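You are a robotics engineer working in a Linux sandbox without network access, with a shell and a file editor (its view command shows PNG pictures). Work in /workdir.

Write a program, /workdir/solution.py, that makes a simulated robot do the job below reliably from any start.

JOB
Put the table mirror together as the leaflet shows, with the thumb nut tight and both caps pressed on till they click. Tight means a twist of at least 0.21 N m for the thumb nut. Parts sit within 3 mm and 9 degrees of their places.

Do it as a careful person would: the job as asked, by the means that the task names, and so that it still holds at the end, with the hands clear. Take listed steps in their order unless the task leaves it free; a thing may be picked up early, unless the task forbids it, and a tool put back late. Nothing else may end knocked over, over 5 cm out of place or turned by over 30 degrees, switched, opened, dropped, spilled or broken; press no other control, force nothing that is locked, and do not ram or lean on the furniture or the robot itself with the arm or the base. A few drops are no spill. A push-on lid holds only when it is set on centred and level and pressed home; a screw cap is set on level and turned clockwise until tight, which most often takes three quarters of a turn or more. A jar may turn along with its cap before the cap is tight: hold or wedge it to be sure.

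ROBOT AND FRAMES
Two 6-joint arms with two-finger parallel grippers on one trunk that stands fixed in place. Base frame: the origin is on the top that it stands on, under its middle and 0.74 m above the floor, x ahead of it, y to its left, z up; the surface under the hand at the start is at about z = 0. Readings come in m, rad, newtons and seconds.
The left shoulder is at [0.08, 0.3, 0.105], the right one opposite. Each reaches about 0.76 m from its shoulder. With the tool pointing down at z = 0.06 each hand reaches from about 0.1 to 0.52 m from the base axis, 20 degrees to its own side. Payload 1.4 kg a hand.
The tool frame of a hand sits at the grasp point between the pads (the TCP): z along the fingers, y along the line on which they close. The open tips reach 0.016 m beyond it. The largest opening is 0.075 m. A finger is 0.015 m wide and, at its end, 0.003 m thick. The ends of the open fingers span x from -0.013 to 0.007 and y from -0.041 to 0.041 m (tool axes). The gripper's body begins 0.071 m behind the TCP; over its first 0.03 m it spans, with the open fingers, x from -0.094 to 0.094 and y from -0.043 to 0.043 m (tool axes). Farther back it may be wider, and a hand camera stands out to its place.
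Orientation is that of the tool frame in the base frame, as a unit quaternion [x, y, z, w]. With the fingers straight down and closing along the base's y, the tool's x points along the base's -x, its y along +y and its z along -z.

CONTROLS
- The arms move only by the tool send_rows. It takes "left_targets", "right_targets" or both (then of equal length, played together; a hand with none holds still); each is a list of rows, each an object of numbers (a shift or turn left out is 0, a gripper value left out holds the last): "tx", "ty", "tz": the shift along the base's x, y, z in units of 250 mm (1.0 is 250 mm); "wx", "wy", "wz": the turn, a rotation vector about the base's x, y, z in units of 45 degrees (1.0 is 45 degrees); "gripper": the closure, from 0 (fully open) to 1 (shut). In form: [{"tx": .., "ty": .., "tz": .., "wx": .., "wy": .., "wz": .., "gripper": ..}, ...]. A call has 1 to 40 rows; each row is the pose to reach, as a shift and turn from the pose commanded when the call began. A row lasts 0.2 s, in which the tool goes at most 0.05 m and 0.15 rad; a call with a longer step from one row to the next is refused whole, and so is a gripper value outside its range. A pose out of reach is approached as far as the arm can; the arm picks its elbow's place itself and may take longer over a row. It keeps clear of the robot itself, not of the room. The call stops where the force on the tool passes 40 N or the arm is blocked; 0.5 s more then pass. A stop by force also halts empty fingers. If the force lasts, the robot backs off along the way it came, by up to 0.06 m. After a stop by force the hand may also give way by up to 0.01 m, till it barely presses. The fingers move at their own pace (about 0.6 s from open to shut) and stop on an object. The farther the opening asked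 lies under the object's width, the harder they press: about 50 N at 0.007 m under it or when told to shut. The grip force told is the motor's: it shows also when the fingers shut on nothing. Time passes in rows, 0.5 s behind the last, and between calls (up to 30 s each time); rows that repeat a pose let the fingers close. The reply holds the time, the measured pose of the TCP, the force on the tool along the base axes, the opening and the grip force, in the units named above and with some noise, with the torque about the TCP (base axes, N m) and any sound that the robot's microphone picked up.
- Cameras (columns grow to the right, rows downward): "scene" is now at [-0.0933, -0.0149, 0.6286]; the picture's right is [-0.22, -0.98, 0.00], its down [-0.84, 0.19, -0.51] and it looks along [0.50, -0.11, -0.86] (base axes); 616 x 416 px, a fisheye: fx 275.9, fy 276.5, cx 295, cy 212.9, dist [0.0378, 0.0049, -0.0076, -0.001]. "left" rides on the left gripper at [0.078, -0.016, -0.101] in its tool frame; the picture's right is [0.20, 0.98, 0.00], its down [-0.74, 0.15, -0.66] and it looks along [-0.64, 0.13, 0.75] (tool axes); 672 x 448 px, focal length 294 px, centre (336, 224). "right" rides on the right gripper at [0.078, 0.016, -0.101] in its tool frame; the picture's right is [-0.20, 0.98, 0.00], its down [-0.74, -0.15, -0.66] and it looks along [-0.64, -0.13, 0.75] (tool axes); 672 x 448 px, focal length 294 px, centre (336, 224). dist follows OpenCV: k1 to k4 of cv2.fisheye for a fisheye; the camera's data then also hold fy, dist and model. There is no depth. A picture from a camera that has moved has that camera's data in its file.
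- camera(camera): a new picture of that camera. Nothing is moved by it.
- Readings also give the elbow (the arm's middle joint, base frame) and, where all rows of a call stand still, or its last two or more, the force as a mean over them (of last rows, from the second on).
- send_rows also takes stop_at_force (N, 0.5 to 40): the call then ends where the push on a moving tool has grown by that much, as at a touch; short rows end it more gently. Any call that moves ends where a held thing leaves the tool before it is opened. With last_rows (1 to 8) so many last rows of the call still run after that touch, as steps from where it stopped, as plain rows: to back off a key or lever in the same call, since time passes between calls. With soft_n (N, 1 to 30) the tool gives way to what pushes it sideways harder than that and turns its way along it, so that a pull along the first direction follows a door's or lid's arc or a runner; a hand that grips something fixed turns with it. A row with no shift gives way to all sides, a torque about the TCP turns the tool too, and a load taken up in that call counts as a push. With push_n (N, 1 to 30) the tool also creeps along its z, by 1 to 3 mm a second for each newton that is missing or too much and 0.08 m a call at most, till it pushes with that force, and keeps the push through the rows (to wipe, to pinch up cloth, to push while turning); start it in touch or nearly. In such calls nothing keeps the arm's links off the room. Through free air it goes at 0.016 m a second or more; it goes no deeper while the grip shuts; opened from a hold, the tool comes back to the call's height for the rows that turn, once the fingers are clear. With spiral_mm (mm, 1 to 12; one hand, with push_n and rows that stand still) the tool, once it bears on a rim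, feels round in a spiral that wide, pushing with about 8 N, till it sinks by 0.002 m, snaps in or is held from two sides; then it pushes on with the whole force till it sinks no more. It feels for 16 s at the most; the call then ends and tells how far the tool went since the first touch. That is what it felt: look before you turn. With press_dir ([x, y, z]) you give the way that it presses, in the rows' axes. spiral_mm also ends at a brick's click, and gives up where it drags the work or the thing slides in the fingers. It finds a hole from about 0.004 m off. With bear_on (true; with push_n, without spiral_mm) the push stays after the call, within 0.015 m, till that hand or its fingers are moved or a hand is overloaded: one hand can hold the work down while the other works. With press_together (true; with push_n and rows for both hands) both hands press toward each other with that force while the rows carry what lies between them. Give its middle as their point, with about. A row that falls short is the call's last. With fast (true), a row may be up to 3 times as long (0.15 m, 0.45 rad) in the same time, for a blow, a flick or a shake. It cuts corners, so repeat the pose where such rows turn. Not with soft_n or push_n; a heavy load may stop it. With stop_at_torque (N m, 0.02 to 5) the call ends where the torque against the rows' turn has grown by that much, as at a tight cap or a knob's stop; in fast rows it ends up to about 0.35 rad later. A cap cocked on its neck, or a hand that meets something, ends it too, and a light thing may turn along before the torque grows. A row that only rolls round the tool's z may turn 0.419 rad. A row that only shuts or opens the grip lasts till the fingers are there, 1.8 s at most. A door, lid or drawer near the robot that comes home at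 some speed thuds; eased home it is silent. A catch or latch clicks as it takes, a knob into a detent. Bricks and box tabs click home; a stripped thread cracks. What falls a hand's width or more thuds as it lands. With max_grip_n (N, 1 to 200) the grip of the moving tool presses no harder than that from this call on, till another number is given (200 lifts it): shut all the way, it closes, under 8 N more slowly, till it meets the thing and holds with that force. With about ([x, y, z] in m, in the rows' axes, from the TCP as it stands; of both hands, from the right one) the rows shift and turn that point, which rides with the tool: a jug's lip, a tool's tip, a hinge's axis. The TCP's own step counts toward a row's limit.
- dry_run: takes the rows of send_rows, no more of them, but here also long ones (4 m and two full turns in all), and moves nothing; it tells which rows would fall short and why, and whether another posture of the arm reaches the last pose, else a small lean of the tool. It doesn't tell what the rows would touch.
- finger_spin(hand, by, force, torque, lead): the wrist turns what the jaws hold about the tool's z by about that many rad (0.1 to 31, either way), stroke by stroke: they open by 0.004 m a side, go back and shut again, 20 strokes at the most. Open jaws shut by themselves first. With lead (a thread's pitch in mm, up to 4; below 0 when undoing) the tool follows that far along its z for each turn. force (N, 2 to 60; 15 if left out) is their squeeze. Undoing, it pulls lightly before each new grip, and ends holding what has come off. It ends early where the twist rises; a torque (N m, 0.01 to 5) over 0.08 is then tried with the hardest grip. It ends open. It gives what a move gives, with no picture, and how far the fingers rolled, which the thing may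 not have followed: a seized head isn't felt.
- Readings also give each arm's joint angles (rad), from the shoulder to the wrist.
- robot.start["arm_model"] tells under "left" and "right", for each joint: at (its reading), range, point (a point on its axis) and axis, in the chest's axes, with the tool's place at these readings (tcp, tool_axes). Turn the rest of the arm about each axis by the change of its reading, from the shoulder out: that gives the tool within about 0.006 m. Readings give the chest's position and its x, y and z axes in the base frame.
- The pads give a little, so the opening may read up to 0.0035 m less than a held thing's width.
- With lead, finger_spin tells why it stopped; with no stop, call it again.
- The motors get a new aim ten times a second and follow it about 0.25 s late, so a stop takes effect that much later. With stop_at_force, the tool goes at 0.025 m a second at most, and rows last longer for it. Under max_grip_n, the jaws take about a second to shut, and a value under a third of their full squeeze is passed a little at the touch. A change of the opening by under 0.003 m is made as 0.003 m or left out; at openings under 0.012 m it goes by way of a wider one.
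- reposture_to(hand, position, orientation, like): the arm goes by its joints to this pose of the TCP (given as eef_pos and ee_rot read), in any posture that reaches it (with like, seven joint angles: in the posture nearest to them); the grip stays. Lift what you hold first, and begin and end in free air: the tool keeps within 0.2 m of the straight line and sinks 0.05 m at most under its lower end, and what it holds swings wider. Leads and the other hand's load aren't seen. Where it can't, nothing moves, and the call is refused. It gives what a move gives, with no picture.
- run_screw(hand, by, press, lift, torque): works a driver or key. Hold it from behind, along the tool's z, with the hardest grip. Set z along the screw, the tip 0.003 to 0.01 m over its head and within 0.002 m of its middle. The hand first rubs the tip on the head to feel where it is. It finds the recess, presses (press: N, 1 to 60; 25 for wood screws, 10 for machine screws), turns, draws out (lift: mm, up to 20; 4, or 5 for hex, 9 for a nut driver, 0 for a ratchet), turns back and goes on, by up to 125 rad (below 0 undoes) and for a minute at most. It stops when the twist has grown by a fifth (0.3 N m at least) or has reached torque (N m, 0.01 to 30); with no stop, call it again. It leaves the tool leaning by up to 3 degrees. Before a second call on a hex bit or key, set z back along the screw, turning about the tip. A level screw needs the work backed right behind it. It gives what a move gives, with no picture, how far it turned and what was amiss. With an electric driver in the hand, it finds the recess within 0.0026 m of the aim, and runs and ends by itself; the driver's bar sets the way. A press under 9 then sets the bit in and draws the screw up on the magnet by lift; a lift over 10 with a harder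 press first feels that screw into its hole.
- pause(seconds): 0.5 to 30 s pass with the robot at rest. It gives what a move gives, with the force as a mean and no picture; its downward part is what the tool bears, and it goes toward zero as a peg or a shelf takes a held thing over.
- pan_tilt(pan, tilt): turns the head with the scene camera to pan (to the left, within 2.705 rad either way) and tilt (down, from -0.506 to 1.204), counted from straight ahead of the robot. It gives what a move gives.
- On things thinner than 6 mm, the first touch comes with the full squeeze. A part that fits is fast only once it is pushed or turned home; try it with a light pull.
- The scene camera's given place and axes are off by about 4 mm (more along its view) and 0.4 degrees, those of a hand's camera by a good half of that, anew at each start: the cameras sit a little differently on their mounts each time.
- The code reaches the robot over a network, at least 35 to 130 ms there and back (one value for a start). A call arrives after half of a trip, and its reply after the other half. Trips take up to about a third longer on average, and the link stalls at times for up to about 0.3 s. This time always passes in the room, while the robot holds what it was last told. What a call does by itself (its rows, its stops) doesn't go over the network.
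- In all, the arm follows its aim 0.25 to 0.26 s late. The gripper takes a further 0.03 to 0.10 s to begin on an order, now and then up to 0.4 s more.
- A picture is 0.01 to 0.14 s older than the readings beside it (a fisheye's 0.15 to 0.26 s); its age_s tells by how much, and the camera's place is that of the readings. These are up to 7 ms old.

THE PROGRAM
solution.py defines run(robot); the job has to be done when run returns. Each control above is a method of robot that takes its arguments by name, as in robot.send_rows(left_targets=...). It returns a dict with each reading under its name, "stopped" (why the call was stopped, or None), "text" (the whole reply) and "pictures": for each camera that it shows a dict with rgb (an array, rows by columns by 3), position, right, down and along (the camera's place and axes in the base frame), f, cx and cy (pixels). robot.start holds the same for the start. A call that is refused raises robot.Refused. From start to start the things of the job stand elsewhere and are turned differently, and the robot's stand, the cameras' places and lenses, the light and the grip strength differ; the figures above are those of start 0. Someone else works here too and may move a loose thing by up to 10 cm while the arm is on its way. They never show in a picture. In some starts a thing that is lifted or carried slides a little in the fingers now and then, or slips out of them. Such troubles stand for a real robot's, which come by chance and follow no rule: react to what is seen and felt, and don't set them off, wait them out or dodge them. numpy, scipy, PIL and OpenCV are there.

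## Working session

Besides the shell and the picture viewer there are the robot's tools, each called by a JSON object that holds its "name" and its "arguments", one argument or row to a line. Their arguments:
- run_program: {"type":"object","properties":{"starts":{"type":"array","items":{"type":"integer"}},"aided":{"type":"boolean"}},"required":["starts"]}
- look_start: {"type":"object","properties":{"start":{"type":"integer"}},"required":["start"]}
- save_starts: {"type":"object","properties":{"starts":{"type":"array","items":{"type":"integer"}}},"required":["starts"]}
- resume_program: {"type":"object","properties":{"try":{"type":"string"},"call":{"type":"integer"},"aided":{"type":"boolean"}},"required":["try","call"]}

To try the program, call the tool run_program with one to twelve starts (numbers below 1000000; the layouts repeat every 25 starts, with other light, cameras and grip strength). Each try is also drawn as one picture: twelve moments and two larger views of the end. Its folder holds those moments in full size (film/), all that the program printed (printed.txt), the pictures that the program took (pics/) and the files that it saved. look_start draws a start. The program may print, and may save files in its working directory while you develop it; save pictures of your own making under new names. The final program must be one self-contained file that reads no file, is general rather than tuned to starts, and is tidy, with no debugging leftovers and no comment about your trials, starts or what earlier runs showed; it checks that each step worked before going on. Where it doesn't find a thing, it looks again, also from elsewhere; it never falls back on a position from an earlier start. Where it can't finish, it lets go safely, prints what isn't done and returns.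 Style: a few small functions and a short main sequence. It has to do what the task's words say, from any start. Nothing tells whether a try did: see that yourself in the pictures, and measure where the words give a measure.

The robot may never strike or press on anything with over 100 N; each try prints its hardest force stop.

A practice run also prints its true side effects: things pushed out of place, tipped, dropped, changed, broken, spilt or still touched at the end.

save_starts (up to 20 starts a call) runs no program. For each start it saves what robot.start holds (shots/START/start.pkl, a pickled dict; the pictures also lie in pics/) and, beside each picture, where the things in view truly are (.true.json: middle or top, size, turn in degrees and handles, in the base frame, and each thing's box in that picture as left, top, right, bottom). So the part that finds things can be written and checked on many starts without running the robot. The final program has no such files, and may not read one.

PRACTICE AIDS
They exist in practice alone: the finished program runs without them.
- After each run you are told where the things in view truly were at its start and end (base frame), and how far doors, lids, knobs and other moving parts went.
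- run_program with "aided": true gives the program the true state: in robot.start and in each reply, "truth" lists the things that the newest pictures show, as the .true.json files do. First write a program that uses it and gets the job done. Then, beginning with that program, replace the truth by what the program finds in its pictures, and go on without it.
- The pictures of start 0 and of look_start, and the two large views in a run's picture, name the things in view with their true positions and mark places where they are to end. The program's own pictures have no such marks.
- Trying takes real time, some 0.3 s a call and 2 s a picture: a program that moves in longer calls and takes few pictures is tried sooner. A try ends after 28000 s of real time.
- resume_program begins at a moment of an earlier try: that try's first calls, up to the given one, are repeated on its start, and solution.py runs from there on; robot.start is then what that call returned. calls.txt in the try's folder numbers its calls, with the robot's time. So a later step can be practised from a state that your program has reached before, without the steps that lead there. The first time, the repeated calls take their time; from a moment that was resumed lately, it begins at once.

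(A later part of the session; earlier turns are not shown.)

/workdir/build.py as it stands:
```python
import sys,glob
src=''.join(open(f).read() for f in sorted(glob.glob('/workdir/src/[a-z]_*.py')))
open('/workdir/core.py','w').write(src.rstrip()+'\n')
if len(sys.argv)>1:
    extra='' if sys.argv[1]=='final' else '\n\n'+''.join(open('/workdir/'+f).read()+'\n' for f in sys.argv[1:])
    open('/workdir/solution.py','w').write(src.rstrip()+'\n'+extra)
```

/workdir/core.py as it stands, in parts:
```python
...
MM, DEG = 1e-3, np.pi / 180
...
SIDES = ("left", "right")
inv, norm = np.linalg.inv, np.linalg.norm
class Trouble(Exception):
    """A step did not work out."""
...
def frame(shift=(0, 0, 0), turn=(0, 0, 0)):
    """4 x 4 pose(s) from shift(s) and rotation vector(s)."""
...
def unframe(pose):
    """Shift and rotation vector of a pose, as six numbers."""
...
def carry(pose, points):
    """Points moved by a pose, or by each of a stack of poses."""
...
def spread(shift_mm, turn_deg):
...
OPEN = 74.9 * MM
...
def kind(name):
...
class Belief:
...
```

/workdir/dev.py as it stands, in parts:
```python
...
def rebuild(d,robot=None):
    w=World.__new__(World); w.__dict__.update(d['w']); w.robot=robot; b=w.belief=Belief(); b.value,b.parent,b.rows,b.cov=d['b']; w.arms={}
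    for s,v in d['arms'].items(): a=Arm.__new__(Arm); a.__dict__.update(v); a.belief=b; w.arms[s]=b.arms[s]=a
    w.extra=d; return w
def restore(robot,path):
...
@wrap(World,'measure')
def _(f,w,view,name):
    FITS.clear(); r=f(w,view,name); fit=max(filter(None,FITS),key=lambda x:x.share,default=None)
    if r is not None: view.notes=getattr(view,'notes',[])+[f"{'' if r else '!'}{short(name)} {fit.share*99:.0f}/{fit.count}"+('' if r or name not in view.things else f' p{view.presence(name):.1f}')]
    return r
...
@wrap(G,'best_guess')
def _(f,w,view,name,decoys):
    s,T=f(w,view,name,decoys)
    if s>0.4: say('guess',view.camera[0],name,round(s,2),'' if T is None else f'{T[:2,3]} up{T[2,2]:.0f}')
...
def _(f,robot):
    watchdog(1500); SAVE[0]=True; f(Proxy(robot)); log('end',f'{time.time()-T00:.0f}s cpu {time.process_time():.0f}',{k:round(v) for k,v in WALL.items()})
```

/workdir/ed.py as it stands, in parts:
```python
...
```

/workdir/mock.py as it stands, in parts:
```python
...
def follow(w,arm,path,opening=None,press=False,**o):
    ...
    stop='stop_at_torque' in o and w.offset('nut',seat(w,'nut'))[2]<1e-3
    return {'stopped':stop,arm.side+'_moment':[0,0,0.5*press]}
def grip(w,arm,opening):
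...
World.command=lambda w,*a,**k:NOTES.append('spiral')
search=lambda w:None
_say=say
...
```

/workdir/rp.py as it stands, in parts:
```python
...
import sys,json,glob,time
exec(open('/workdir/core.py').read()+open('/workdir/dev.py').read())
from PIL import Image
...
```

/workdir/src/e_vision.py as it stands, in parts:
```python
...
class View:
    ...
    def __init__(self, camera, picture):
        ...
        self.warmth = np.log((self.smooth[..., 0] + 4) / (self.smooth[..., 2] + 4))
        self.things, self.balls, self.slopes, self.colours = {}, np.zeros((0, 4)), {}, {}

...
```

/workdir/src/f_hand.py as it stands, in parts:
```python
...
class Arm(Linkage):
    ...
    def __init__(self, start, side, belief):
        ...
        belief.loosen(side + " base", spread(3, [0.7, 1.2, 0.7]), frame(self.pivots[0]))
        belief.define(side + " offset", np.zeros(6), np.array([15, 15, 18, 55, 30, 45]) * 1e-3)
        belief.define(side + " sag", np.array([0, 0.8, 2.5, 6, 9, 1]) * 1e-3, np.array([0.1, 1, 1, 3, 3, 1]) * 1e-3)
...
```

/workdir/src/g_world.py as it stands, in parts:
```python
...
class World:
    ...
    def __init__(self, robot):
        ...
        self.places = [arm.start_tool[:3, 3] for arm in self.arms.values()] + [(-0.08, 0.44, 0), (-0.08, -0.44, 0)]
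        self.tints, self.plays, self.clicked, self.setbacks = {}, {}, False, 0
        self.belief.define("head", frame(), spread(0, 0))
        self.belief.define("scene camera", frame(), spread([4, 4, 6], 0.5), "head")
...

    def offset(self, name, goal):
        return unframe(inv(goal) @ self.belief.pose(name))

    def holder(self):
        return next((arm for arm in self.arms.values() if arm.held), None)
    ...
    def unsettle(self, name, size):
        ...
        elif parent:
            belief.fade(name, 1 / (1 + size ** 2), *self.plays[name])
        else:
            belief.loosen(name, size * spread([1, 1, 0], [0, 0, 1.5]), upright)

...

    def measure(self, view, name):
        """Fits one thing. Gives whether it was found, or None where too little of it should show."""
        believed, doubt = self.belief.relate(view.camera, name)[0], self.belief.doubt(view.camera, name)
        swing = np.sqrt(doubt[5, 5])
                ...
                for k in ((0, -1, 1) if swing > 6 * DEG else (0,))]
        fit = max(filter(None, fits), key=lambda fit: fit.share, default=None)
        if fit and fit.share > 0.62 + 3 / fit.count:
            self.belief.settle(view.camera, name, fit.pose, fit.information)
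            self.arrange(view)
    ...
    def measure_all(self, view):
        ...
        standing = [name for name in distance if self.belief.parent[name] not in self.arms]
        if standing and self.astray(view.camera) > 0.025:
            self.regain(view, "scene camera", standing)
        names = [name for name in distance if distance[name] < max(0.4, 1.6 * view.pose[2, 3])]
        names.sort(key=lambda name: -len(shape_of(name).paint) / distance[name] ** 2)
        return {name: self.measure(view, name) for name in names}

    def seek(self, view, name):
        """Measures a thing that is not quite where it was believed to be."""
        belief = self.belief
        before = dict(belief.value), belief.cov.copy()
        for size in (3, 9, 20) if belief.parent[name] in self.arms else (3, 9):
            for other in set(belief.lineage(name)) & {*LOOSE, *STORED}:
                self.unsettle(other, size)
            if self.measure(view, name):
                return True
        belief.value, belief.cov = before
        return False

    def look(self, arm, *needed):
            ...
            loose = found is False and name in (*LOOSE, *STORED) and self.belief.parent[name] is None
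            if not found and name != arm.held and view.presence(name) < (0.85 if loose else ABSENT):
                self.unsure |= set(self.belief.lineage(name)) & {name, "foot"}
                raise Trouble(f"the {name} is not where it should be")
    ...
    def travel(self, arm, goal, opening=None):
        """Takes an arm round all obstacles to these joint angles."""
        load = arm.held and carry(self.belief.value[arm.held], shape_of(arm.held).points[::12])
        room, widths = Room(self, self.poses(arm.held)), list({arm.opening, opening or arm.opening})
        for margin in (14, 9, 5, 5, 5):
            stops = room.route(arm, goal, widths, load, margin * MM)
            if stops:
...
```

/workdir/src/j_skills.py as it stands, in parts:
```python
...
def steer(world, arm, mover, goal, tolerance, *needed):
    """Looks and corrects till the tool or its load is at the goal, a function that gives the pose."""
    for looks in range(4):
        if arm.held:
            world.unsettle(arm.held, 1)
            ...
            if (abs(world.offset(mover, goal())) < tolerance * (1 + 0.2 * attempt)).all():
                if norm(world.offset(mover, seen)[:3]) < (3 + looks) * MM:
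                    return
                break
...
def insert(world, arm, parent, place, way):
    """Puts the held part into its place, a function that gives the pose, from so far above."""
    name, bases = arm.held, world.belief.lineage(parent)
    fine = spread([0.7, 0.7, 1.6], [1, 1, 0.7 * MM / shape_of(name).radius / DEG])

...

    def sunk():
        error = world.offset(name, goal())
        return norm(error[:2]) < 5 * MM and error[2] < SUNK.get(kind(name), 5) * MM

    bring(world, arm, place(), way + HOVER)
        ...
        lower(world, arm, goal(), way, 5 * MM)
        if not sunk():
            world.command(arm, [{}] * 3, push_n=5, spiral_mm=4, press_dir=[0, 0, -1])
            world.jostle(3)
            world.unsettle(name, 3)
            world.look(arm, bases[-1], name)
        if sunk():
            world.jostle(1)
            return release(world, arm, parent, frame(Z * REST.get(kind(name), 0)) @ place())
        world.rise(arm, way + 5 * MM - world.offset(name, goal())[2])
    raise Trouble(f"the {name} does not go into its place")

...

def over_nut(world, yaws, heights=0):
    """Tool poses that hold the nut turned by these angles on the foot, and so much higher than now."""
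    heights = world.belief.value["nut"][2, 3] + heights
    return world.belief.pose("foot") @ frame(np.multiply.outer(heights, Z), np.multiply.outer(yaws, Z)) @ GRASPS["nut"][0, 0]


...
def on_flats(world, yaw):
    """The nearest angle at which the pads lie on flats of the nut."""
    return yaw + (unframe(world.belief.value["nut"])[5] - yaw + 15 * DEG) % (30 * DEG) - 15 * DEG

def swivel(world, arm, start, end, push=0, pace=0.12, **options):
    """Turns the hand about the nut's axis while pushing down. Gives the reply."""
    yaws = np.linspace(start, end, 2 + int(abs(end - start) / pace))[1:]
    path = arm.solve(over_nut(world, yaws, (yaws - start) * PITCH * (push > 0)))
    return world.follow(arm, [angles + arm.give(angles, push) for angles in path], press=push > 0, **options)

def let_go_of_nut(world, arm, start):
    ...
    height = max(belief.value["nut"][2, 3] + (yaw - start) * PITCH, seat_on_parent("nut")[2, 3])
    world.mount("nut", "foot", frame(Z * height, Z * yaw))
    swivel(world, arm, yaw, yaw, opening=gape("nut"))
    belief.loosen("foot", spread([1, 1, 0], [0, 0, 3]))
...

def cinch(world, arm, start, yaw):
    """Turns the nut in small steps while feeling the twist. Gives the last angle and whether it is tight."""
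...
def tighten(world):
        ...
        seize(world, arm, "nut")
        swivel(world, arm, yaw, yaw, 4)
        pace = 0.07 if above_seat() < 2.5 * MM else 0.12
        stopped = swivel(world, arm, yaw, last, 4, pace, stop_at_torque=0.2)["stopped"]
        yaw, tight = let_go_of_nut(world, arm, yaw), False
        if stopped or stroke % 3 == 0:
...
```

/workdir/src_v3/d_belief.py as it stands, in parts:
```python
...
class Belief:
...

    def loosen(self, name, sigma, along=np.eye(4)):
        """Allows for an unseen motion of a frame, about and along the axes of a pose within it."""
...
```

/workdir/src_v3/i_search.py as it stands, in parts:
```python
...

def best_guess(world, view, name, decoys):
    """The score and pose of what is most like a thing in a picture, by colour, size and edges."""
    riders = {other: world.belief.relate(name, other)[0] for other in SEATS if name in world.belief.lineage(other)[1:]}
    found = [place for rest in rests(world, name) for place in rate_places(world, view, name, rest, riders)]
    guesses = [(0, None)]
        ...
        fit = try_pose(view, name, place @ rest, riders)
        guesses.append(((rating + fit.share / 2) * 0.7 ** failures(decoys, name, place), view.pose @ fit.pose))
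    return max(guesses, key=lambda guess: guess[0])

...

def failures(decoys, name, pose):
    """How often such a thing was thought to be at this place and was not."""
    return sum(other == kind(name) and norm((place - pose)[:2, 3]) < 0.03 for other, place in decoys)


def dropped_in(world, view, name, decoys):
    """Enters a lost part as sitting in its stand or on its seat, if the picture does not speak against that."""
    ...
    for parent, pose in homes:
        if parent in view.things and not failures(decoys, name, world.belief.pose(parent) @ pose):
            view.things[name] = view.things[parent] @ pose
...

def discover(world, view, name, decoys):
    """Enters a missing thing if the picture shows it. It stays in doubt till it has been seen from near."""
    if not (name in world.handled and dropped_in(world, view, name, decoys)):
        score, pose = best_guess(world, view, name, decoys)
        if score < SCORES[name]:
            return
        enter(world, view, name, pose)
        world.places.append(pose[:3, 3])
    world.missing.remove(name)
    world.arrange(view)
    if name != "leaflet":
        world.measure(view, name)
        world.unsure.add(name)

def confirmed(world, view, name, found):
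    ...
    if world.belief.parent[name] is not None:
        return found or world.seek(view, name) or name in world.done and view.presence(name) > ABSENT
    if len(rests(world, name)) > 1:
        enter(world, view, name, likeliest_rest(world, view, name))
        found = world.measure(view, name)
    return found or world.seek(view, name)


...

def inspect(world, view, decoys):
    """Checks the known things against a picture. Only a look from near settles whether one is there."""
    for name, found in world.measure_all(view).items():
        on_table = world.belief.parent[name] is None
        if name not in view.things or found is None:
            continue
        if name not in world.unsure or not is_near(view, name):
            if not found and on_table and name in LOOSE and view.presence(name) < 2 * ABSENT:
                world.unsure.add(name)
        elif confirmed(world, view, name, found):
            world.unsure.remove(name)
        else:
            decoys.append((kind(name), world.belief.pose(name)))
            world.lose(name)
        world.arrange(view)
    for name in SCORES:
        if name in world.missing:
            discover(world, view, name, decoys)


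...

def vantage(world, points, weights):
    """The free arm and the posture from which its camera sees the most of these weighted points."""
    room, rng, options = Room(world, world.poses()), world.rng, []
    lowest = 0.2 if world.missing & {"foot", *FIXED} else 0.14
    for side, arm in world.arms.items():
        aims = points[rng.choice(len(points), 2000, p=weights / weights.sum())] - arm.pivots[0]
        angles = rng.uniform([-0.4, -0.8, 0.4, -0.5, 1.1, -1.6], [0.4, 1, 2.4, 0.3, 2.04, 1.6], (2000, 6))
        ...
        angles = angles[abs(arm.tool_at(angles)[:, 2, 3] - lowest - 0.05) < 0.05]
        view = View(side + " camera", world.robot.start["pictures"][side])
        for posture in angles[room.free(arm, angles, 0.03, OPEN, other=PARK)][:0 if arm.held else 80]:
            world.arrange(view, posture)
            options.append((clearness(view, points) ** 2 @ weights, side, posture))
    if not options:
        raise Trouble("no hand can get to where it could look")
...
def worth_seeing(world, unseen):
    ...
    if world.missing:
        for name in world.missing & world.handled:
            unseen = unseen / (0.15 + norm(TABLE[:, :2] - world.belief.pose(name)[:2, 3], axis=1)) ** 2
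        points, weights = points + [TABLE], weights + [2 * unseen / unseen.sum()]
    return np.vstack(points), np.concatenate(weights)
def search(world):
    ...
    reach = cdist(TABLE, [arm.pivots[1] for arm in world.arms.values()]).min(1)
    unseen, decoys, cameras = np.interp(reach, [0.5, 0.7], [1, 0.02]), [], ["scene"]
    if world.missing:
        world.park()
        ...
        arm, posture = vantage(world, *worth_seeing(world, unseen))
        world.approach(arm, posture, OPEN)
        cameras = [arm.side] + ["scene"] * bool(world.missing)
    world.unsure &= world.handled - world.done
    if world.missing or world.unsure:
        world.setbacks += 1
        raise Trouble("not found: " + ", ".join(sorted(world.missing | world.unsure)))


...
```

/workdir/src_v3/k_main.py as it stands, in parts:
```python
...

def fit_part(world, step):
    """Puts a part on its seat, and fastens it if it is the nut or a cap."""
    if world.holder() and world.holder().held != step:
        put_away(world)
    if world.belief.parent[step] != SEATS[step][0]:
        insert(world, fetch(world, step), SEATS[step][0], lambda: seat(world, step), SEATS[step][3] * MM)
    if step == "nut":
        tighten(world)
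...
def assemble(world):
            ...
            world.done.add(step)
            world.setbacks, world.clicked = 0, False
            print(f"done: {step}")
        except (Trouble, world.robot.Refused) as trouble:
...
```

```bash
cd /workdir && grep -H "has not clicked\|heard" runs/02[67]*/printed.txt | cut -c1-150 | head -40; for r in 027_start108 027_start137 027_start109 026_start114; do echo == $r; grep -A1 "stroke\|STOP" runs/$r/printed.txt | grep -v "^--" | cut -c1-210 | tail -22; done
```

```text
runs/026_start114/printed.txt:[332] send_rows  heard: snap
runs/026_start114/printed.txt:[423] send_rows  heard: snap
runs/027_start107/printed.txt:[321] send_rows  heard: snap
runs/027_start107/printed.txt:[364] TROUBLE the cap 2 has not clicked @ _run_module_as_main>_run_code>run>assemble>fit_part>press_home
runs/027_start107/printed.txt:setback: the cap 2 has not clicked
runs/027_start108/printed.txt:[410] send_rows  heard: thud, thud | stops so far: 1, the hardest at 40 N
runs/027_start108/printed.txt:[412] send_rows  heard: thud | stops so far: 1, the hardest at 40 N
runs/027_start109/printed.txt:[425] send_rows  heard: snap
runs/027_start109/printed.txt:[504] send_rows  heard: snap
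runs/027_start137/printed.txt:[352] send_rows  heard: snap
runs/027_start137/printed.txt:[386] send_rows  heard: snap
== 027_start108
[207] stroke -180 z3.3 M 0.05
[208] send_rows  stops so far: 1, the hardest at 40 N
[212] stroke -180 z2.8 M 0.03
[213] look r cro 95/106 foo 95/281 nut 94/152 col 94/75 cap1 89/31 | 
[218] stroke -180 z2.2 M 0.08
[219] send_rows  stops so far: 1, the hardest at 40 N
[224] stroke -180 z1.7 M 0.15
[225] send_rows  stops so far: 1, the hardest at 40 N
[230] stroke -180 z1.2 M 0.06
[231] look r cro 92/108 foo 95/279 nut 90/152 col 92/73 cap1 87/25 | 
[237] stroke -181 z0.8 M 0.08
[238] send_rows  stops so far: 1, the hardest at 40 N
[243] stroke -179 z0.3 M 0.04
[244] send_rows  stops so far: 1, the hardest at 40 N
[249] stroke -179 z0.0 M 0.31
[250] look r !cro 9/106 p0.1 !foo 18/280 p0.7 nut 88/153 !col 12/75 p0.0 !cap1 56/29 p0.9 !foo 26/155 p0.7 !foo 26/156 p0.7 | 
[302] send_rows STOP stops so far: 1, the hardest at 40 N | stopped in row 3 (right hand): the torque grew by the amount asked; the commanded pose is now the measured one
[303] send_rows  stops so far: 1, the hardest at 40 N
[303] stroke -3 z-0.0 M -0.28
[304] look r cro 73/125 foo 94/265 nut 64/148 !col 4/44 p0.0 | 
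[315] stroke -1 z0.7 M 0.03 0.05 0.03 0.03 0.04 0.04 -0.04 0.28 0.38
[316] send_rows  stops so far: 1, the hardest at 40 N
== 027_start137
[156] stroke -163 z6.2 M 0.06
[157] look r cro 89/106 foo 90/295 hol 95/107 pos1 96/34 nut 93/159 col 97/70 | 
[162] stroke -180 z5.4 M 0.08
[167] stroke -179 z4.9 M 0.07
[172] stroke -180 z4.4 M 0.05
[173] look r cro 91/109 foo 92/153 hol 94/101 pos1 95/23 nut 92/159 col 97/72 | 
[178] stroke -180 z4.0 M 0.09
[183] stroke -180 z3.5 M 0.05
[188] stroke -180 z3.0 M 0.06
[189] look r cro 95/108 foo 88/295 hol 95/112 pos1 99/31 nut 91/159 col 96/72 | 
[194] stroke -181 z2.5 M 0.05
[199] stroke -180 z2.0 M 0.06
[205] stroke -180 z1.5 M 0.05
[206] look r cro 91/109 foo 88/288 hol 94/110 pos1 95/25 nut 91/160 col 99/73 cap1 81/25 | 
[212] stroke -180 z1.0 M 0.06
[218] stroke -180 z0.5 M 0.1
[222] send_rows STOP stopped in row 10 (right hand): the torque grew by the amount asked; the commanded pose is now the measured one
[223] stroke -35 z0.4 M -0.07
[224] look r cro 93/125 foo 93/280 hol 91/69 pos1 87/88 nut 91/147 col 98/67 cap1 91/154 | 
[240] stroke -11 z0.5 M 0.04 0.04 0.05 0.02 0.06 0.03 0.01 0.25 0.29 0.31 0.34 0.35 0.38 0.43
[243] look r cro 79/111 foo 98/231 hol 70/62 pos1 89/114 col 90/38 nut 92/137 | 
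== 027_start109
[153] stroke -164 z5.9 M 0.09
[154] look r cro 95/103 foo 86/276 nut 90/156 col 95/73 cap1 81/73 | 
[159] stroke -180 z5.4 M 0.08
[164] stroke -180 z4.9 M 0.09
[169] stroke -179 z4.4 M 0.07
[170] look r cro 95/106 foo 95/291 nut 94/156 col 93/69 cap1 90/76 | 
[175] stroke -180 z3.9 M 0.08
[180] stroke -180 z3.4 M 0.09
[185] stroke -180 z2.9 M 0.04
[186] look r cro 92/107 foo 90/279 nut 87/158 col 97/73 cap1 86/59 | 
[191] stroke -181 z2.2 M 0.07
[197] stroke -180 z1.7 M 0.09
[203] stroke -180 z1.2 M 0.09
[204] look r cro 94/107 foo 90/291 nut 91/158 col 93/75 cap1 86/55 | 
[210] stroke -181 z0.9 M 0.02
[216] stroke -180 z0.4 M 0.06
[220] send_rows STOP stopped in row 15 (right hand): the torque grew by the amount asked; the commanded pose is now the measured one
[221] stroke -52 z0.2 M -0.11
[222] look r cro 92/101 foo 94/255 nut 85/149 col 97/62 | 
[234] stroke -4 z0.2 M 0.06 -0.01 0.0 0.04 0.02 0.03 0.06 0.27 0.32 0.4
[237] look r cro 97/111 foo 99/278 rac 92/27 nut 91/133 | 
== 026_start114
[139] stroke -179 z6.2 M 0.1
[140] look r cro 94/100 foo 99/289 hol 93/89 pos2 85/96 pos1 86/39 nut 90/160 col 97/70 | 
[145] stroke -179 z5.6 M 0.06
[150] stroke -180 z5.1 M 0.07
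[155] stroke -180 z4.6 M 0.07
[156] look r cro 89/108 foo 97/289 hol 92/90 pos2 83/96 pos1 89/31 nut 91/160 col 95/70 | 
[161] stroke -180 z3.9 M 0.08
[166] stroke -180 z3.4 M 0.08
[171] stroke -180 z2.9 M 0.1
[172] look r cro 91/106 foo 98/291 hol 91/90 pos2 83/95 pos1 91/35 nut 90/161 col 97/71 | 
[177] stroke -181 z2.5 M 0.07
[183] stroke -180 z2.0 M 0.09
[189] stroke -180 z1.5 M 0.06
[190] look r cro 94/104 foo 98/291 hol 94/92 pos2 86/87 pos1 89/52 nut 90/161 col 96/73 | 
[196] stroke -180 z1.0 M 0.08
[202] stroke -180 z0.5 M 0.14
[206] send_rows STOP stopped in row 7 (right hand): the torque grew by the amount asked; the commanded pose is now the measured one
[207] stroke -23 z0.4 M -0.07
[208] look r cro 75/126 foo 95/268 hol 95/82 nut 75/147 col 88/71 | 
[223] stroke -9 z0.4 M 0.05 -0.01 0.01 0.04 0.05 0.06 0.03 0.24 0.3 0.26 0.38 0.38 0.39
[225] look r cro 65/116 foo 99/242 hol 85/72 col 89/40 nut 87/137 | 
```

```bash
cd /workdir && cat > /tmp/e1.py <<'EOF'
import sys; sys.path.insert(0,'/workdir')
from ed import sub
sub('d_belief.py','''    def loosen(self, name''','''    def saved(self):
        return dict(self.value), self.cov.copy()

    def loosen(self, name''')
sub('f_hand.py','np.array([15, 15, 18, 55, 30, 45])','np.array([15, 15, 18, 60, 50, 50])')
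sub('e_vision.py','self.things, self.balls, self.slopes, self.colours = {}, np.zeros((0, 4)), {}, {}',
 'self.things, self.balls, self.slopes, self.colours, self.fits = {}, np.zeros((0, 4)), {}, {}, {}')
sub('g_world.py','''        self.tints, self.plays, self.clicked, self.setbacks = {}, {}, False, 0
''','''        self.tints, self.plays, self.guesses, self.clicked, self.setbacks = {}, {}, [], False, 0
''')
sub('g_world.py','''    def offset(self, name, goal):''','''    def riders(self, name):
        """Where the things are that sit on one, as seen from it."""
        return {other: self.belief.relate(name, other)[0] for other in SEATS if name in self.belief.lineage(other)[1:]}

    def offset(self, name, goal):''')
sub('g_world.py','''            belief.fade(name, 1 / (1 + size ** 2), *self.plays[name])
''','''            belief.fade(name, 1 / (1 + size ** 2), *self.plays[name])
            belief.loosen(name, size * spread([0.1, 0.1, 0.4], 0.4) * (size > 5 and name not in self.done))
''')
sub('g_world.py','''    def measure(self, view, name):
        """Fits one thing. Gives whether it was found, or None where too little of it should show."""
''','''    def measure(self, view, name, bar=-np.inf):
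        """Fits one thing. Gives whether it was found with more evidence than the bar, or None if hardly in sight."""
''')
sub('g_world.py','''        fit = max(filter(None, fits), key=lambda fit: fit.share, default=None)
        if fit and fit.share > 0.62 + 3 / fit.count:
''','''        fit = view.fits[name] = max(filter(None, fits), key=lambda fit: fit.share, default=None)
        if fit and fit.share > 0.62 + 3 / fit.count and fit.evidence > bar:
''')
sub('g_world.py','''        if standing and self.astray(view.camera) > 0.025:
            self.regain(view, "scene camera", standing)
        names = [name for name in distance if distance[name] < max(0.4, 1.6 * view.pose[2, 3])]
        names.sort(key=lambda name: -len(shape_of(name).paint) / distance[name] ** 2)
        return {name: self.measure(view, name) for name in names}
''','''        names = [name for name in distance if distance[name] < max(0.4, 1.6 * view.pose[2, 3])]
        names.sort(key=lambda name: -len(shape_of(name).paint) / distance[name] ** 2)
        before, astray = self.belief.saved(), standing and self.astray(view.camera) > 0.025
        if astray:
            self.regain(view, "scene camera", standing)
        seen = {name: self.measure(view, name) for name in names}
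        if astray and not any(map(seen.get, standing)):
            self.recall(view, before)
            return dict.fromkeys(names)
        return {name: self.measure(view, name) if astray and found is False else found for name, found in seen.items()}

    def recall(self, view, saved):
        self.belief.value, self.belief.cov = dict(saved[0]), saved[1].copy()
        self.arrange(view)
''')
sub('g_world.py','''        belief = self.belief
        before = dict(belief.value), belief.cov.copy()
        for size in (3, 9, 20) if belief.parent[name] in self.arms else (3, 9):
            for other in set(belief.lineage(name)) & {*LOOSE, *STORED}:
                self.unsettle(other, size)
            if self.measure(view, name):
                return True
        belief.value, belief.cov = before
        return False
''','''        before, near, lineage = self.belief.saved(), view.fits[name], self.belief.lineage(name)
        for size in (3, 9, 20):
            for other in set(lineage) & {*LOOSE, *STORED} - {"foot"} | {name} - set(FIXED):
                self.unsettle(other, size)
            if name == "foot" and size > 3:
                self.regain(view, name, [name, *self.riders(name)])
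            if self.measure(view, name, near.evidence + 0.06 * near.count if near else -np.inf):
                return True
            self.recall(view, before)
        view.fits[name] = near
        return False
''')
sub('g_world.py','''            if not found and name != arm.held and view.presence(name) < (0.85 if loose else ABSENT):
''','''            amiss = loose and (view.fits[name].share < 0.45 or view.presence(name) < 0.85)
            if not found and name != arm.held and (amiss or view.presence(name) < ABSENT):
''')
EOF
python /tmp/e1.py; ls -la /tmp/guess*.pkl; cat /tmp/g0.txt | tail -3
```

```text
-rw-r--r-- 1 agent agent 32344 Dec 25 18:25 /tmp/guess0.pkl
-rw-r--r-- 1 agent agent 10869 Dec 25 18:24 /tmp/guess1.pkl
```

```bash
cd /workdir && cat > /tmp/e2.py <<'EOF'
import sys; sys.path.insert(0,'/workdir')
from ed import sub
sub('g_world.py','''        before, near, lineage = self.belief.saved(), view.fits[name], self.belief.lineage(name)
        for size in (3, 9, 20):
            for other in set(lineage) & {*LOOSE, *STORED} - {"foot"} | {name} - set(FIXED):
                self.unsettle(other, size)
''','''        before, near = self.belief.saved(), view.fits[name]
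        for size in (3, 9, 20):
            for other in set(self.belief.lineage(name)) & {*LOOSE, *STORED}:
                self.unsettle(other, size if other == name else min(size, 5))
''')
# steering and inserting
sub('j_skills.py','''    for looks in range(4):
        if arm.held:''','''    for looks in range(6):
        if arm.held:''')
sub('j_skills.py','''                if norm(world.offset(mover, seen)[:3]) < (3 + looks) * MM:
''','''                if not attempt or norm(world.offset(mover, seen)[:2]) < looks * tolerance[0]:
''')
sub('j_skills.py','''    def sunk():
        error = world.offset(name, goal())
        return norm(error[:2]) < 5 * MM and error[2] < SUNK.get(kind(name), 5) * MM
''','''    def within(aside, above):
        error = world.offset(name, goal())
        return norm(error[:2]) < aside * MM and error[2] < above * MM
''')
sub('j_skills.py','''        if not sunk():
            world.command(arm, [{}] * 3, push_n=5, spiral_mm=4, press_dir=[0, 0, -1])
            world.jostle(3)
            world.unsettle(name, 3)
            world.look(arm, bases[-1], name)
        if sunk():
''','''        if not within(5, sunk):
            if kind(name) != "cap":
                world.command(arm, [{}] * 3, push_n=5, spiral_mm=4, press_dir=[0, 0, -1])
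            world.jostle(3)
            world.unsettle(name, 3)
            world.look(arm, bases[-1], parent, name)
        if within(5, sunk) or kind(name) == "cap" and within(1.4, 9):  # a cap slides down its bevel once it is let go
''')
sub('j_skills.py','''    name, bases = arm.held, world.belief.lineage(parent)
''','''    name, bases, sunk = arm.held, world.belief.lineage(parent), SUNK.get(kind(arm.held), 5)
''')
sub('j_skills.py','''        world.rise(arm, way + 5 * MM - world.offset(name, goal())[2])
''','''        world.rise(arm, max(way + 4 * MM - world.offset(name, goal())[2], 3 * MM))
''')
# the nut
sub('j_skills.py','''def over_nut(world, yaws, heights=0):
    """Tool poses that hold the nut turned by these angles on the foot, and so much higher than now."""
    heights = world.belief.value["nut"][2, 3] + heights
    return world.belief.pose("foot") @ frame(np.multiply.outer(heights, Z), np.multiply.outer(yaws, Z)) @ GRASPS["nut"][0, 0]
''','''def over_nut(world, yaws):
    """Tool poses that hold the nut when it is turned to these angles in the room."""
    middle = world.belief.pose("foot")[:3, 3] + Z * world.belief.value["nut"][2, 3]
    return frame(middle, np.multiply.outer(yaws, Z)) @ GRASPS["nut"][0, 0]
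''')
sub('j_skills.py','''(unframe(world.belief.value["nut"])[5] - yaw''','''(unframe(world.belief.pose("nut"))[5] - yaw''')
sub('j_skills.py','''    yaws = np.linspace(start, end, 2 + int(abs(end - start) / pace))[1:]
    path = arm.solve(over_nut(world, yaws, (yaws - start) * PITCH * (push > 0)))
''','''    path = arm.solve(over_nut(world, np.linspace(start, end, 2 + int(abs(end - start) / pace))[1:]))
''')
sub('j_skills.py','''    world.mount("nut", "foot", frame(Z * height, Z * yaw))
''','''    world.mount("nut", "foot", frame(Z * height, Z * (yaw - unframe(belief.pose("foot"))[5])))
''')
sub('j_skills.py','''def cinch(world''','''def run_down(world, arm, start, end, wary):
    """Turns the nut till the twist rises, if wary in pieces, as the foot may turn along. Gives whether it rose."""
    swivel(world, arm, start, start, 4)
    stops = np.linspace(start, end, 2 + wary * int((start - end) / (30 * DEG)))
    for piece in zip(stops, stops[1:]):
        reply = swivel(world, arm, *piece, 4, 0.07 if wary else 0.12, stop_at_torque=0.2)
        if reply["stopped"] or reply[arm.side + "_moment"][2] > 0.19:
            return True
    return False


def cinch(world''')
sub('j_skills.py','''        swivel(world, arm, yaw, yaw, 4)
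        pace = 0.07 if above_seat() < 2.5 * MM else 0.12
        stopped = swivel(world, arm, yaw, last, 4, pace, stop_at_torque=0.2)["stopped"]
''','''        stopped = run_down(world, arm, yaw, last, above_seat() < 1.7 * MM)
''')
sub('k_main.py','''def fit_part(world, step):
    """Puts a part on its seat, and fastens it if it is the nut or a cap."""
    if world.holder() and world.holder().held != step:
        put_away(world)
    if world.belief.parent[step] != SEATS[step][0]:
        insert(world, fetch(world, step), SEATS[step][0], lambda: seat(world, step), SEATS[step][3] * MM)
''','''def is_seated(world, step):
    """Whether a part sits on its seat, but for the way that fastening takes it down."""
    above, upright = world.offset(step, seat(world, step))[2], world.belief.pose(step)[2, 2] > np.cos(8 * DEG)
    return (world.belief.parent[step] == SEATS[step][0] and above < REST.get(kind(step), 0) + 3.5 * MM
            and (upright or step == "mirror"))


def fit_part(world, step):
    """Puts a part on its seat, and fastens it if it is the nut or a cap. A cap that will not click is put on anew."""
    if world.holder() and world.holder().held != step:
        put_away(world)
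    if not is_seated(world, step) or kind(step) == "cap" and world.setbacks % 3 == 2:
        insert(world, fetch(world, step), SEATS[step][0], lambda: seat(world, step), SEATS[step][3] * MM)
    if not is_seated(world, step):
        raise Trouble(f"the {step} does not sit right")
''')
sub('k_main.py','''            world.setbacks, world.clicked = 0, False
''','''            world.setbacks, world.clicked, world.guesses = 0, False, []
''')
EOF
python /tmp/e2.py; cat > /tmp/an.py <<'EOF'
import pickle,numpy as np
D=sum([pickle.load(open(f'/tmp/guess{k}.pkl','rb')) for k in (0,1)],[])
print(len(D), len({d[:2] for d in D}))
import collections
for name in ('column','cap 1','nut'):
  for cam in ('s','h'):
    S=[d for d in D if d[3]==name and (d[2]=='s')==(cam=='s')]
    T=[d for d in S if d[5] and d[4]==0]; F=[d for d in S if not d[5]]
    print('==',name,cam,len(T),len(F))
    print(' true',' '.join(f'{d[6]:.2f}/{d[7]:.2f}/{d[8]}' for d in sorted(T,key=lambda d:d[6]+d[7]/2)[:12]), 'median',np.median([d[6:8] for d in T],0) if T else '')
    for d in sorted(F,key=lambda d:-d[6]-d[7]/2)[:9]: print('   false',d[0][9:],*d[1:3],*d[4:5],*d[6:])
EOF
python /tmp/an.py; pgrep -f t_guess
```

```text
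668 50
== column s 11 25
 true 0.39/0.89/38 0.38/0.92/37 0.46/0.97/38 0.46/0.97/38 0.56/0.89/38 0.57/0.94/38 0.87/0.92/39 0.90/0.89/37 0.90/0.92/38 0.91/1.00/37 0.93/0.97/37 median [0.57 0.92]
   false 114 53 s 1 0.39 0.89 18 [0.501, -0.152] 0.87
   false 114 53 s 1 0.4 0.84 19 [0.499, -0.15] 0.87
   false 112 173 s 0 0.33 0.95 20 [0.183, -0.261] 0.73
   false 114 106 s 1 0.37 0.87 16 [0.521, -0.303] 0.92
   false 114 106 s 1 0.4 0.76 22 [0.426, -0.024] 0.81
   false 101 31 s 0 0.44 0.66 39 [0.113, -0.174] 0.68
   false 101 31 s 1 0.4 0.73 23 [0.628, -0.349] 1.01
   false 114 53 s 1 0.4 0.72 25 [0.364, 0.072] 0.77
   false 112 173 s 0 0.34 0.76 22 [0.051, 0.15] 0.66
== column h 13 26
 true 0.31/0.98/162 0.32/0.97/185 0.34/0.98/209 0.44/0.89/210 0.45/0.97/108 0.53/0.97/188 0.58/0.90/212 0.55/0.98/109 0.61/0.89/114 0.57/0.99/210 0.58/0.99/161 0.85/0.98/109 median [0.55 0.98]
   false 101 232 r 1 0.31 0.82 99 [0.393, 0.083] 0.23
   false 101 41 r 1 0.33 0.66 94 [0.376, 0.015] 0.36
   false 101 232 r 1 0.34 0.62 122 [0.36, 0.103] 0.23
   false 101 59 r 1 0.32 0.65 100 [0.365, 0.023] 0.35
   false 101 24 r 1 0.32 0.64 34 [0.602, -0.42] 0.5
   false 101 165 r 1 0.31 0.65 38 [0.366, -0.464] 0.42
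   false 114 57 r 1 0.41 0.43 164 [0.207, -0.082] 0.15
   false 101 41 r 1 0.33 0.58 86 [0.389, 0.002] 0.36
   false 114 67 r 1 0.44 0.3 73 [-0.021, 0.136] 0.36
== cap 1 s 16 6
 true 0.30/0.87/40 0.32/0.83/36 0.32/0.89/36 0.33/0.92/36 0.42/0.79/37 0.41/0.84/37 0.37/0.94/36 0.40/0.92/36 0.42/0.89/37 0.63/0.87/42 0.65/0.89/36 0.68/0.89/36 median [0.42 0.89]
   false 114 106 s 0 0.32 0.92 26 [-0.025, 0.357] 0.73
   false 114 53 s 0 0.33 0.88 25 [-0.026, 0.357] 0.73
   false 114 53 s 1 0.32 0.65 17 [-0.02, 0.341] 0.71
   false 114 106 s 1 0.32 0.62 22 [-0.021, 0.342] 0.71
   false 114 106 s 2 0.34 0.31 16 [-0.014, 0.344] 0.7
   false 114 53 s 2 0.32 0.33 16 [-0.014, 0.345] 0.71
== cap 1 h 19 11
 true 0.32/0.84/106 0.34/0.82/162 0.31/0.92/77 0.30/0.95/163 0.32/0.94/101 0.32/0.95/101 0.32/0.97/130 0.36/0.89/76 0.32/0.97/162 0.33/0.99/77 0.42/0.97/78 0.58/0.93/136 median [0.36 0.94]
   false 112 61 r 0 0.36 1.0 43 [0.455, -0.167] 0.29
   false 112 61 r 2 0.37 0.92 55 [0.451, -0.167] 0.27
   false 112 36 r 2 0.38 0.87 47 [0.452, -0.169] 0.28
   false 114 337 r 0 0.34 0.93 14 [0.719, -0.266] 0.21
   false 114 337 r 2 0.46 0.58 92 [0.711, -0.266] 0.2
   false 112 153 r 2 0.34 0.72 42 [0.448, -0.165] 0.46
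   false 112 153 r 1 0.33 0.66 45 [0.44, -0.168] 0.46
   false 112 61 r 1 0.39 0.4 40 [0.444, -0.17] 0.27
   false 114 337 r 1 0.35 0.45 87 [0.722, -0.267] 0.21
== nut s 7 63
 true 0.89/0.63/33 0.98/0.59/34 0.99/0.60/34 0.99/0.61/34 1.00/0.66/34 0.99/0.87/42 1.00/0.93/43 median [0.99 0.63]
   false 112 173 s 0 1.0 0.87 43 [0.179, -0.257] 0.73
   false 112 173 s 1 1.0 0.6 39 [0.185, -0.263] 0.72
   false 112 173 s 1 0.83 0.82 30 [0.003, -0.3] 0.68
   false 112 173 s 2 0.99 0.4 37 [0.182, -0.259] 0.71
   false 103 27 s 1 0.75 0.82 14 [0.115, 0.272] 0.7
   false 112 173 s 0 0.72 0.87 42 [0.179, -0.256] 0.73
   false 101 31 s 1 0.76 0.74 24 [0.113, 0.269] 0.7
   false 114 106 s 1 0.93 0.26 19 [0.373, 0.486] 0.91
   false 101 74 s 1 0.73 0.65 18 [0.111, 0.262] 0.69
== nut h 13 309
 true 0.63/0.99/165 0.64/0.99/191 0.72/0.95/183 0.77/0.93/231 0.87/0.96/122 0.86/0.99/160 0.90/0.93/121 0.95/0.92/230 0.96/0.94/122 0.94/0.99/196 0.97/0.95/149 0.99/0.95/182 median [0.9  0.95]
   false 114 230 r 1 0.95 0.67 133 [0.313, -0.012] 0.15
   false 101 108 r 1 0.93 0.67 112 [0.2, -0.061] 0.14
   false 112 129 r 1 0.92 0.69 56 [0.635, -0.206] 0.15
   false 114 135 r 1 0.95 0.43 102 [0.125, -0.146] 0.2
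   false 114 67 r 1 0.74 0.83 55 [0.114, 0.226] 0.43
   false 112 58 r 0 0.8 0.7 52 [0.105, 0.285] 0.32
   false 112 58 r 1 0.86 0.54 61 [0.116, 0.273] 0.3
   false 114 401 r 1 0.9 0.44 86 [0.154, -0.233] 0.15
   false 114 337 r 1 0.84 0.49 142 [0.685, -0.271] 0.18
8065
8067
8069
8070
```

```bash
cd /workdir && cat > /tmp/e3.py <<'EOF'
import sys; sys.path.insert(0,'/workdir')
from ed import sub
f='i_search.py'
sub(f,'''def best_guess(world, view, name, decoys):
    """The score and pose of what is most like a thing in a picture, by colour, size and edges."""
    riders = {other: world.belief.relate(name, other)[0] for other in SEATS if name in world.belief.lineage(other)[1:]}
''','''def convincing(world, name, fit):
    """Small things are easily mistaken, so most of their edges must show where they are large in a picture."""
    return fit.count < 50 or shape_of(name).radius > 0.03 or fit.share > 0.78 - 0.03 * world.setbacks


def best_guess(world, view, name):
    """The score and pose of what is most like a thing in a picture, by colour, size and edges."""
    riders = world.riders(name)
''')
sub(f,'''        guesses.append(((rating + fit.share / 2) * 0.7 ** failures(decoys, name, place), view.pose @ fit.pose))
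''','''        doubts = failures(world, name, place) + 2 * (not convincing(world, name, fit))
        guesses.append(((rating + fit.share / 2) * 0.7 ** doubts, view.pose @ fit.pose))
''')
sub(f,'''def failures(decoys, name, pose):
    """How often such a thing was thought to be at this place and was not."""
    return sum(other == kind(name) and norm((place - pose)[:2, 3]) < 0.03 for other, place in decoys)


def dropped_in(world, view, name, decoys):''','''def failures(world, name, pose):
    """How often such a thing has already been guessed to be at this place."""
    return sum(other == kind(name) and norm((place - pose)[:3, 3]) < 0.03 for other, place in world.guesses)


def dropped_in(world, view, name):''')
sub(f,'failures(decoys, name, world.belief.pose(parent) @ pose)','failures(world, name, world.belief.pose(parent) @ pose)')
sub(f,'''def discover(world, view, name, decoys):''','''def discover(world, view, name):''')
sub(f,'''    if not (name in world.handled and dropped_in(world, view, name, decoys)):
        score, pose = best_guess(world, view, name, decoys)
        if score < SCORES[name]:
            return
        enter(world, view, name, pose)
        world.places.append(pose[:3, 3])
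    world.missing.remove(name)
    world.arrange(view)
    if name != "leaflet":
        world.measure(view, name)
''','''    if not (name in world.handled and dropped_in(world, view, name)):
        score, pose = best_guess(world, view, name)
        if score < SCORES[name] * 0.92 ** world.setbacks:
            return
        enter(world, view, name, pose)
    world.missing.remove(name)
    world.guesses.append((kind(name), world.belief.pose(name)))
    world.arrange(view)
    if shape_of(name).radius > 0.03:
        world.places.append(world.belief.pose(name)[:3, 3])
    if name != "leaflet":
        world.measure(view, name)
''')
sub(f,'''        return found or world.seek(view, name) or name in world.done and view.presence(name) > ABSENT
''','''        return found or world.seek(view, name) or view.presence(name) > (ABSENT if name in world.done else 0.7)
''')
sub(f,'''        found = world.measure(view, name)
    return found or world.seek(view, name)
''','''        found = world.measure(view, name)
    return (found or world.seek(view, name)) and convincing(world, name, view.fits[name])
''')
sub(f,'''def inspect(world, view, decoys):
    """Checks the known things against a picture. Only a look from near settles whether one is there."""
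    for name, found in world.measure_all(view).items():
        on_table = world.belief.parent[name] is None
        if name not in view.things or found is None:
            continue
        if name not in world.unsure or not is_near(view, name):
            if not found and on_table and name in LOOSE and view.presence(name) < 2 * ABSENT:
                world.unsure.add(name)
        elif confirmed(world, view, name, found):
            world.unsure.remove(name)
        else:
            decoys.append((kind(name), world.belief.pose(name)))
            world.lose(name)
        world.arrange(view)
    for name in SCORES:
        if name in world.missing:
            discover(world, view, name, decoys)
''','''def inspect(world, view):
    """Checks the known things against a picture. Only a look from near bears out one that is in doubt."""
    for name, found in world.measure_all(view).items():
        if name not in view.things or found is None:
            continue
        if name in world.unsure and is_near(view, name):
            if confirmed(world, view, name, found):
                world.unsure.remove(name)
                world.places.append(world.belief.pose(name)[:3, 3])
            else:
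                world.lose(name)
        elif not found and world.belief.parent[name] is None and name not in FIXED:
            if name in world.unsure and view.presence(name) < ABSENT / 3:
                world.lose(name)
            elif view.presence(name) < 2 * ABSENT:
                world.unsure.add(name)
        world.arrange(view)
    for name in SCORES:
        if name in world.missing:
            discover(world, view, name)
''')
sub(f,'''def vantage(world, points, weights):
    """The free arm and the posture from which its camera sees the most of these weighted points."""''',
'''def vantage(world, points, weights, sides=SIDES):
    """The arm and the posture from which its camera sees the most of these weighted points."""''')
sub(f,'''    for side, arm in world.arms.items():
        aims = points''','''    for side in sides:
        arm = world.arms[side]
        aims = points''')
sub(f,'''        view = View(side + " camera", world.robot.start["pictures"][side])
        for posture in angles[room.free(arm, angles, 0.03, OPEN, other=PARK)][:0 if arm.held else 80]:
            world.arrange(view, posture)
            options.append((clearness(view, points) ** 2 @ weights, side, posture))
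''','''        view = View(side + " camera", world.robot.start["pictures"][side])
        for posture in angles[room.free(arm, angles, 0.03, OPEN, world.load(arm), PARK)][:80]:
            world.arrange(view, posture)
            options.append((clearness(view, points) ** 2 @ weights * (0.3 if arm.held else 1), side, posture))
''')
sub(f,'''        for name in world.missing & world.handled:
            unseen = unseen / (0.15 + norm(TABLE[:, :2] - world.belief.pose(name)[:2, 3], axis=1)) ** 2
''','''        for last in (world.belief.pose(name)[:2, 3] for name in world.missing if "foot" in world.done):
            unseen = unseen / (0.15 + norm(TABLE[:, :2] - last, axis=1)) ** 2
''')
sub(f,'''    unseen, decoys, cameras = np.interp(reach, [0.5, 0.7], [1, 0.02]), [], ["scene"]
''','''    unseen, cameras = np.interp(reach, [0.5, 0.7], [1, 0.02]), ["scene"]
''')
sub(f,'inspect(world, view, decoys)','inspect(world, view)')
sub(f,'''        world.approach(arm, posture, OPEN)
        cameras = [arm.side] + ["scene"] * bool(world.missing)
    world.unsure &= world.handled - world.done
    if world.missing or world.unsure:
        world.setbacks += 1
        raise Trouble("not found: " + ", ".join(sorted(world.missing | world.unsure)))
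''','''        world.approach(arm, posture, None if arm.held else OPEN)
        cameras = [arm.side] + ["scene"] * bool(world.missing)
    world.unsure -= world.done
    if world.missing or world.unsure:
        raise Trouble("not found: " + ", ".join(sorted(world.missing | world.unsure)))


def survey(world):
    """Shows the things to each hand's camera from several sides, which tells the errors of its arm."""
    points = np.array([pose[:3, 3] + Z * 0.03 for pose in world.poses("leaflet").values()])
    for side, arm in world.arms.items():
        weights = np.ones(len(points))
        for _ in range(3):
            world.approach(arm, vantage(world, points, weights, [side])[1], OPEN)
            view = world.view(side)
            world.measure_all(view)
            weights *= 1 - 0.7 * clearness(view, points)
''')
sub('g_world.py','''    def holder(self):''','''    def load(self, arm):
        """Points all over what an arm holds, in the tool's frame."""
        return arm.held and carry(self.belief.value[arm.held], shape_of(arm.held).points[::12])

    def holder(self):''')
sub('g_world.py','''        load = arm.held and carry(self.belief.value[arm.held], shape_of(arm.held).points[::12])
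''','')
sub('g_world.py','room.route(arm, goal, widths, load, margin * MM)','room.route(arm, goal, widths, self.load(arm), margin * MM)')
sub('k_main.py','''    put_away(world)
    site, poses''','''    put_away(world)
    if not world.handled:
        survey(world)
    site, poses''')
sub('/workdir/dev.py','''def _(f,w,view,name,decoys):
    s,T=f(w,view,name,decoys)''','''def _(f,w,view,name):
    s,T=f(w,view,name)''')
sub('/workdir/dev.py','''def _(f,w,view,name):
    FITS.clear(); r=f(w,view,name);''','''def _(f,w,view,name,*a):
    FITS.clear(); r=f(w,view,name,*a);''')
sub('/workdir/dev.py','{fit.share*99:.0f}/{fit.count}','{fit.share*99:.0f}/{fit.count:.0f}')
sub('/workdir/dev.py','watchdog(1500)','watchdog(2400)')
sub('/workdir/dev.py','''w.arms[s]=b.arms[s]=a
''','''w.arms[s]=b.arms[s]=a; a.__dict__.setdefault('snags',[])
    w.__dict__.setdefault('guesses',[])
''')
sub('/workdir/mock.py','search=lambda w:None','search=survey=lambda w:None')
EOF
python /tmp/e3.py; pgrep -f t_guess; python /tmp/an.py | grep -v true | tail -42
```

```text
8065
8067
8069
8070
   false 104 33 r 1 0.33 0.67 77 [0.36, -0.102] 0.25
   false 101 41 r 1 0.33 0.66 94 [0.376, 0.015] 0.36
== cap 1 s 22 18
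   false 106 155 s 2 0.45 0.73 36 [0.436, 0.051] 0.81
   false 106 155 s 0 0.41 0.77 33 [0.438, 0.052] 0.83
   false 106 53 s 0 0.31 0.96 23 [-0.054, 0.389] 0.74
   false 106 155 s 0 0.31 0.96 23 [-0.055, 0.391] 0.74
   false 114 106 s 0 0.32 0.92 26 [-0.025, 0.357] 0.73
   false 114 53 s 0 0.33 0.88 25 [-0.026, 0.357] 0.73
   false 106 155 s 1 0.43 0.55 40 [0.428, 0.048] 0.81
   false 106 155 s 2 0.33 0.73 34 [0.332, -0.043] 0.75
   false 106 53 s 1 0.32 0.73 15 [-0.054, 0.377] 0.72
== cap 1 h 44 26
   false 104 28 r 0 0.39 0.97 69 [0.232, 0.001] 0.26
   false 104 77 r 0 0.38 0.98 51 [0.233, 0.002] 0.19
   false 112 61 r 0 0.36 1.0 43 [0.455, -0.167] 0.29
   false 112 61 r 2 0.37 0.92 55 [0.451, -0.167] 0.27
   false 112 36 r 2 0.38 0.87 47 [0.452, -0.169] 0.28
   false 104 65 r 0 0.34 0.95 62 [0.233, 0.003] 0.27
   false 114 337 r 0 0.34 0.93 14 [0.719, -0.266] 0.21
   false 114 337 r 2 0.46 0.58 92 [0.711, -0.266] 0.2
   false 104 28 r 2 0.38 0.65 86 [0.231, -0.002] 0.24
== nut s 10 91
   false 112 173 s 0 1.0 0.87 43 [0.179, -0.257] 0.73
   false 112 173 s 1 1.0 0.6 39 [0.185, -0.263] 0.72
   false 112 173 s 1 0.83 0.82 30 [0.003, -0.3] 0.68
   false 106 53 s 1 0.84 0.77 30 [0.113, -0.6] 0.88
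   false 106 104 s 1 0.85 0.75 28 [0.14, -0.595] 0.89
   false 112 173 s 2 0.99 0.4 37 [0.182, -0.259] 0.71
   false 106 104 s 1 0.85 0.64 27 [0.108, -0.257] 0.7
   false 103 27 s 1 0.75 0.82 14 [0.115, 0.272] 0.7
   false 112 173 s 0 0.72 0.87 42 [0.179, -0.256] 0.73
== nut h 17 542
   false 104 369 l 1 0.97 0.76 115 [0.203, 0.22] 0.14
   false 114 230 r 1 0.95 0.67 133 [0.313, -0.012] 0.15
   false 104 347 l 1 0.94 0.67 168 [0.11, 0.299] 0.14
   false 101 108 r 1 0.93 0.67 112 [0.2, -0.061] 0.14
   false 112 129 r 1 0.92 0.69 56 [0.635, -0.206] 0.15
   false 104 59 r 1 0.91 0.71 73 [0.33, -0.125] 0.15
   false 104 54 r 1 0.94 0.57 154 [0.327, -0.117] 0.17
   false 104 400 l 1 1.0 0.44 47 [0.174, 0.29] 0.16
   false 104 54 r 1 0.86 0.69 17 [0.357, -0.116] 0.18
```

```bash
cd /workdir && pkill -f t_guess; python - <<'EOF'
from ed import sub
sub('/workdir/mock.py',"[0,0,0.5*press]}","[0,0,0.5*press*('nut' in w.belief.parent and w.belief.parent['nut']=='foot' and w.offset('nut',seat(w,'nut'))[2]<1e-3)]}")
EOF
python build.py dev.py; export OMP_NUM_THREADS=1; (timeout 200 python mock.py "[1,10]" > /tmp/m1.txt 2>&1 &) ; timeout 200 python mock.py "[4,14]"; sleep 3; cat /tmp/m1.txt
cat > /tmp/t_s.py <<'EOF'
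import os; os.chdir('/workdir'); import sys; sys.path.insert(0,'/workdir')
from rp import *
w,v=world_at('027_start108',250); t=time.time()
seen=w.measure_all(v); print(seen); print(w.seek(v,'foot'),time.time()-t); flush(w); print(unframe(w.belief.pose('foot')))
w,v=world_at('027_start137',53) if 53 in looks('027_start137') else world_at('027_start137',list(looks('027_start137'))[12])
inspect(w,v); flush(w); print(w.missing,w.unsure)
w.approach=lambda arm,p,o:(print(arm.side,p),setattr(arm,'q',p))
w.view=lambda s:v
t=time.time(); w.measure_all=lambda v:None; survey(w); print(time.time()-t)
EOF
timeout 200 python /tmp/t_s.py
```

```text
4 18s 339 MB 9 202 [120. -60.]|foo0|col15|cro-15|halfway|cro12|nut0|nut0|pos125|pos215|mir25|cap130|out|cap222|out
14 24s 343 MB 9 202 [120. -60.]|foo0|col15|cro12|nut0|nut0|pos115|pos215|mir45|cap130|out|cap245r13|halfway|NO ROUTE, rising|NO ROUTE, rising|cap222|out
1 17s 339 MB 9 191 [ 300. -120.]|foo0|col15|cro12|nut0|nut0|pos125|pos215|mir35|cap138|out|cap230|out
10 18s 342 MB 9 193 [220. -60.]|foo0|col15|cro-30|nut0|nut0|pos125|pos215|no free way to the mirror|mir15|cap130|out|cap245|out
{'crossbar': False, 'foot': False, 'column': False, 'nut': True, 'cap 1': False}
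False 1.5405991077423096
[250] look r !cro 9/85 p0.1 !foo 22/151 p0.7 !col 11/78 p0.0 nut 91/221 !cap1 65/29 p0.9 !foo 12/152 p0.7 !foo 10/275 p0.7 !foo 11/284 p0.7 | 
[ 0.12 -0.08 -0.    0.    0.    1.34]
[36] look r foo 98/152 rac 92/151 mir 79/98 | 
set() set()
left [-1.18 -0.75  2.13  1.44  1.41 -0.46]
left [-0.89 -0.71  1.97  1.42  1.13 -1.33]
left [-0.72 -0.64  2.01  1.42  1.25  1.17]
right [0.48 0.11 1.71 0.98 1.35 0.52]
right [ 0.85 -0.24  1.9   1.03  1.63  0.42]
right [0.72 0.25 1.51 1.09 1.17 0.58]
1.3883018493652344
```

```bash
cd /workdir && cp -r src src_v4
```

```text
(no output)
```

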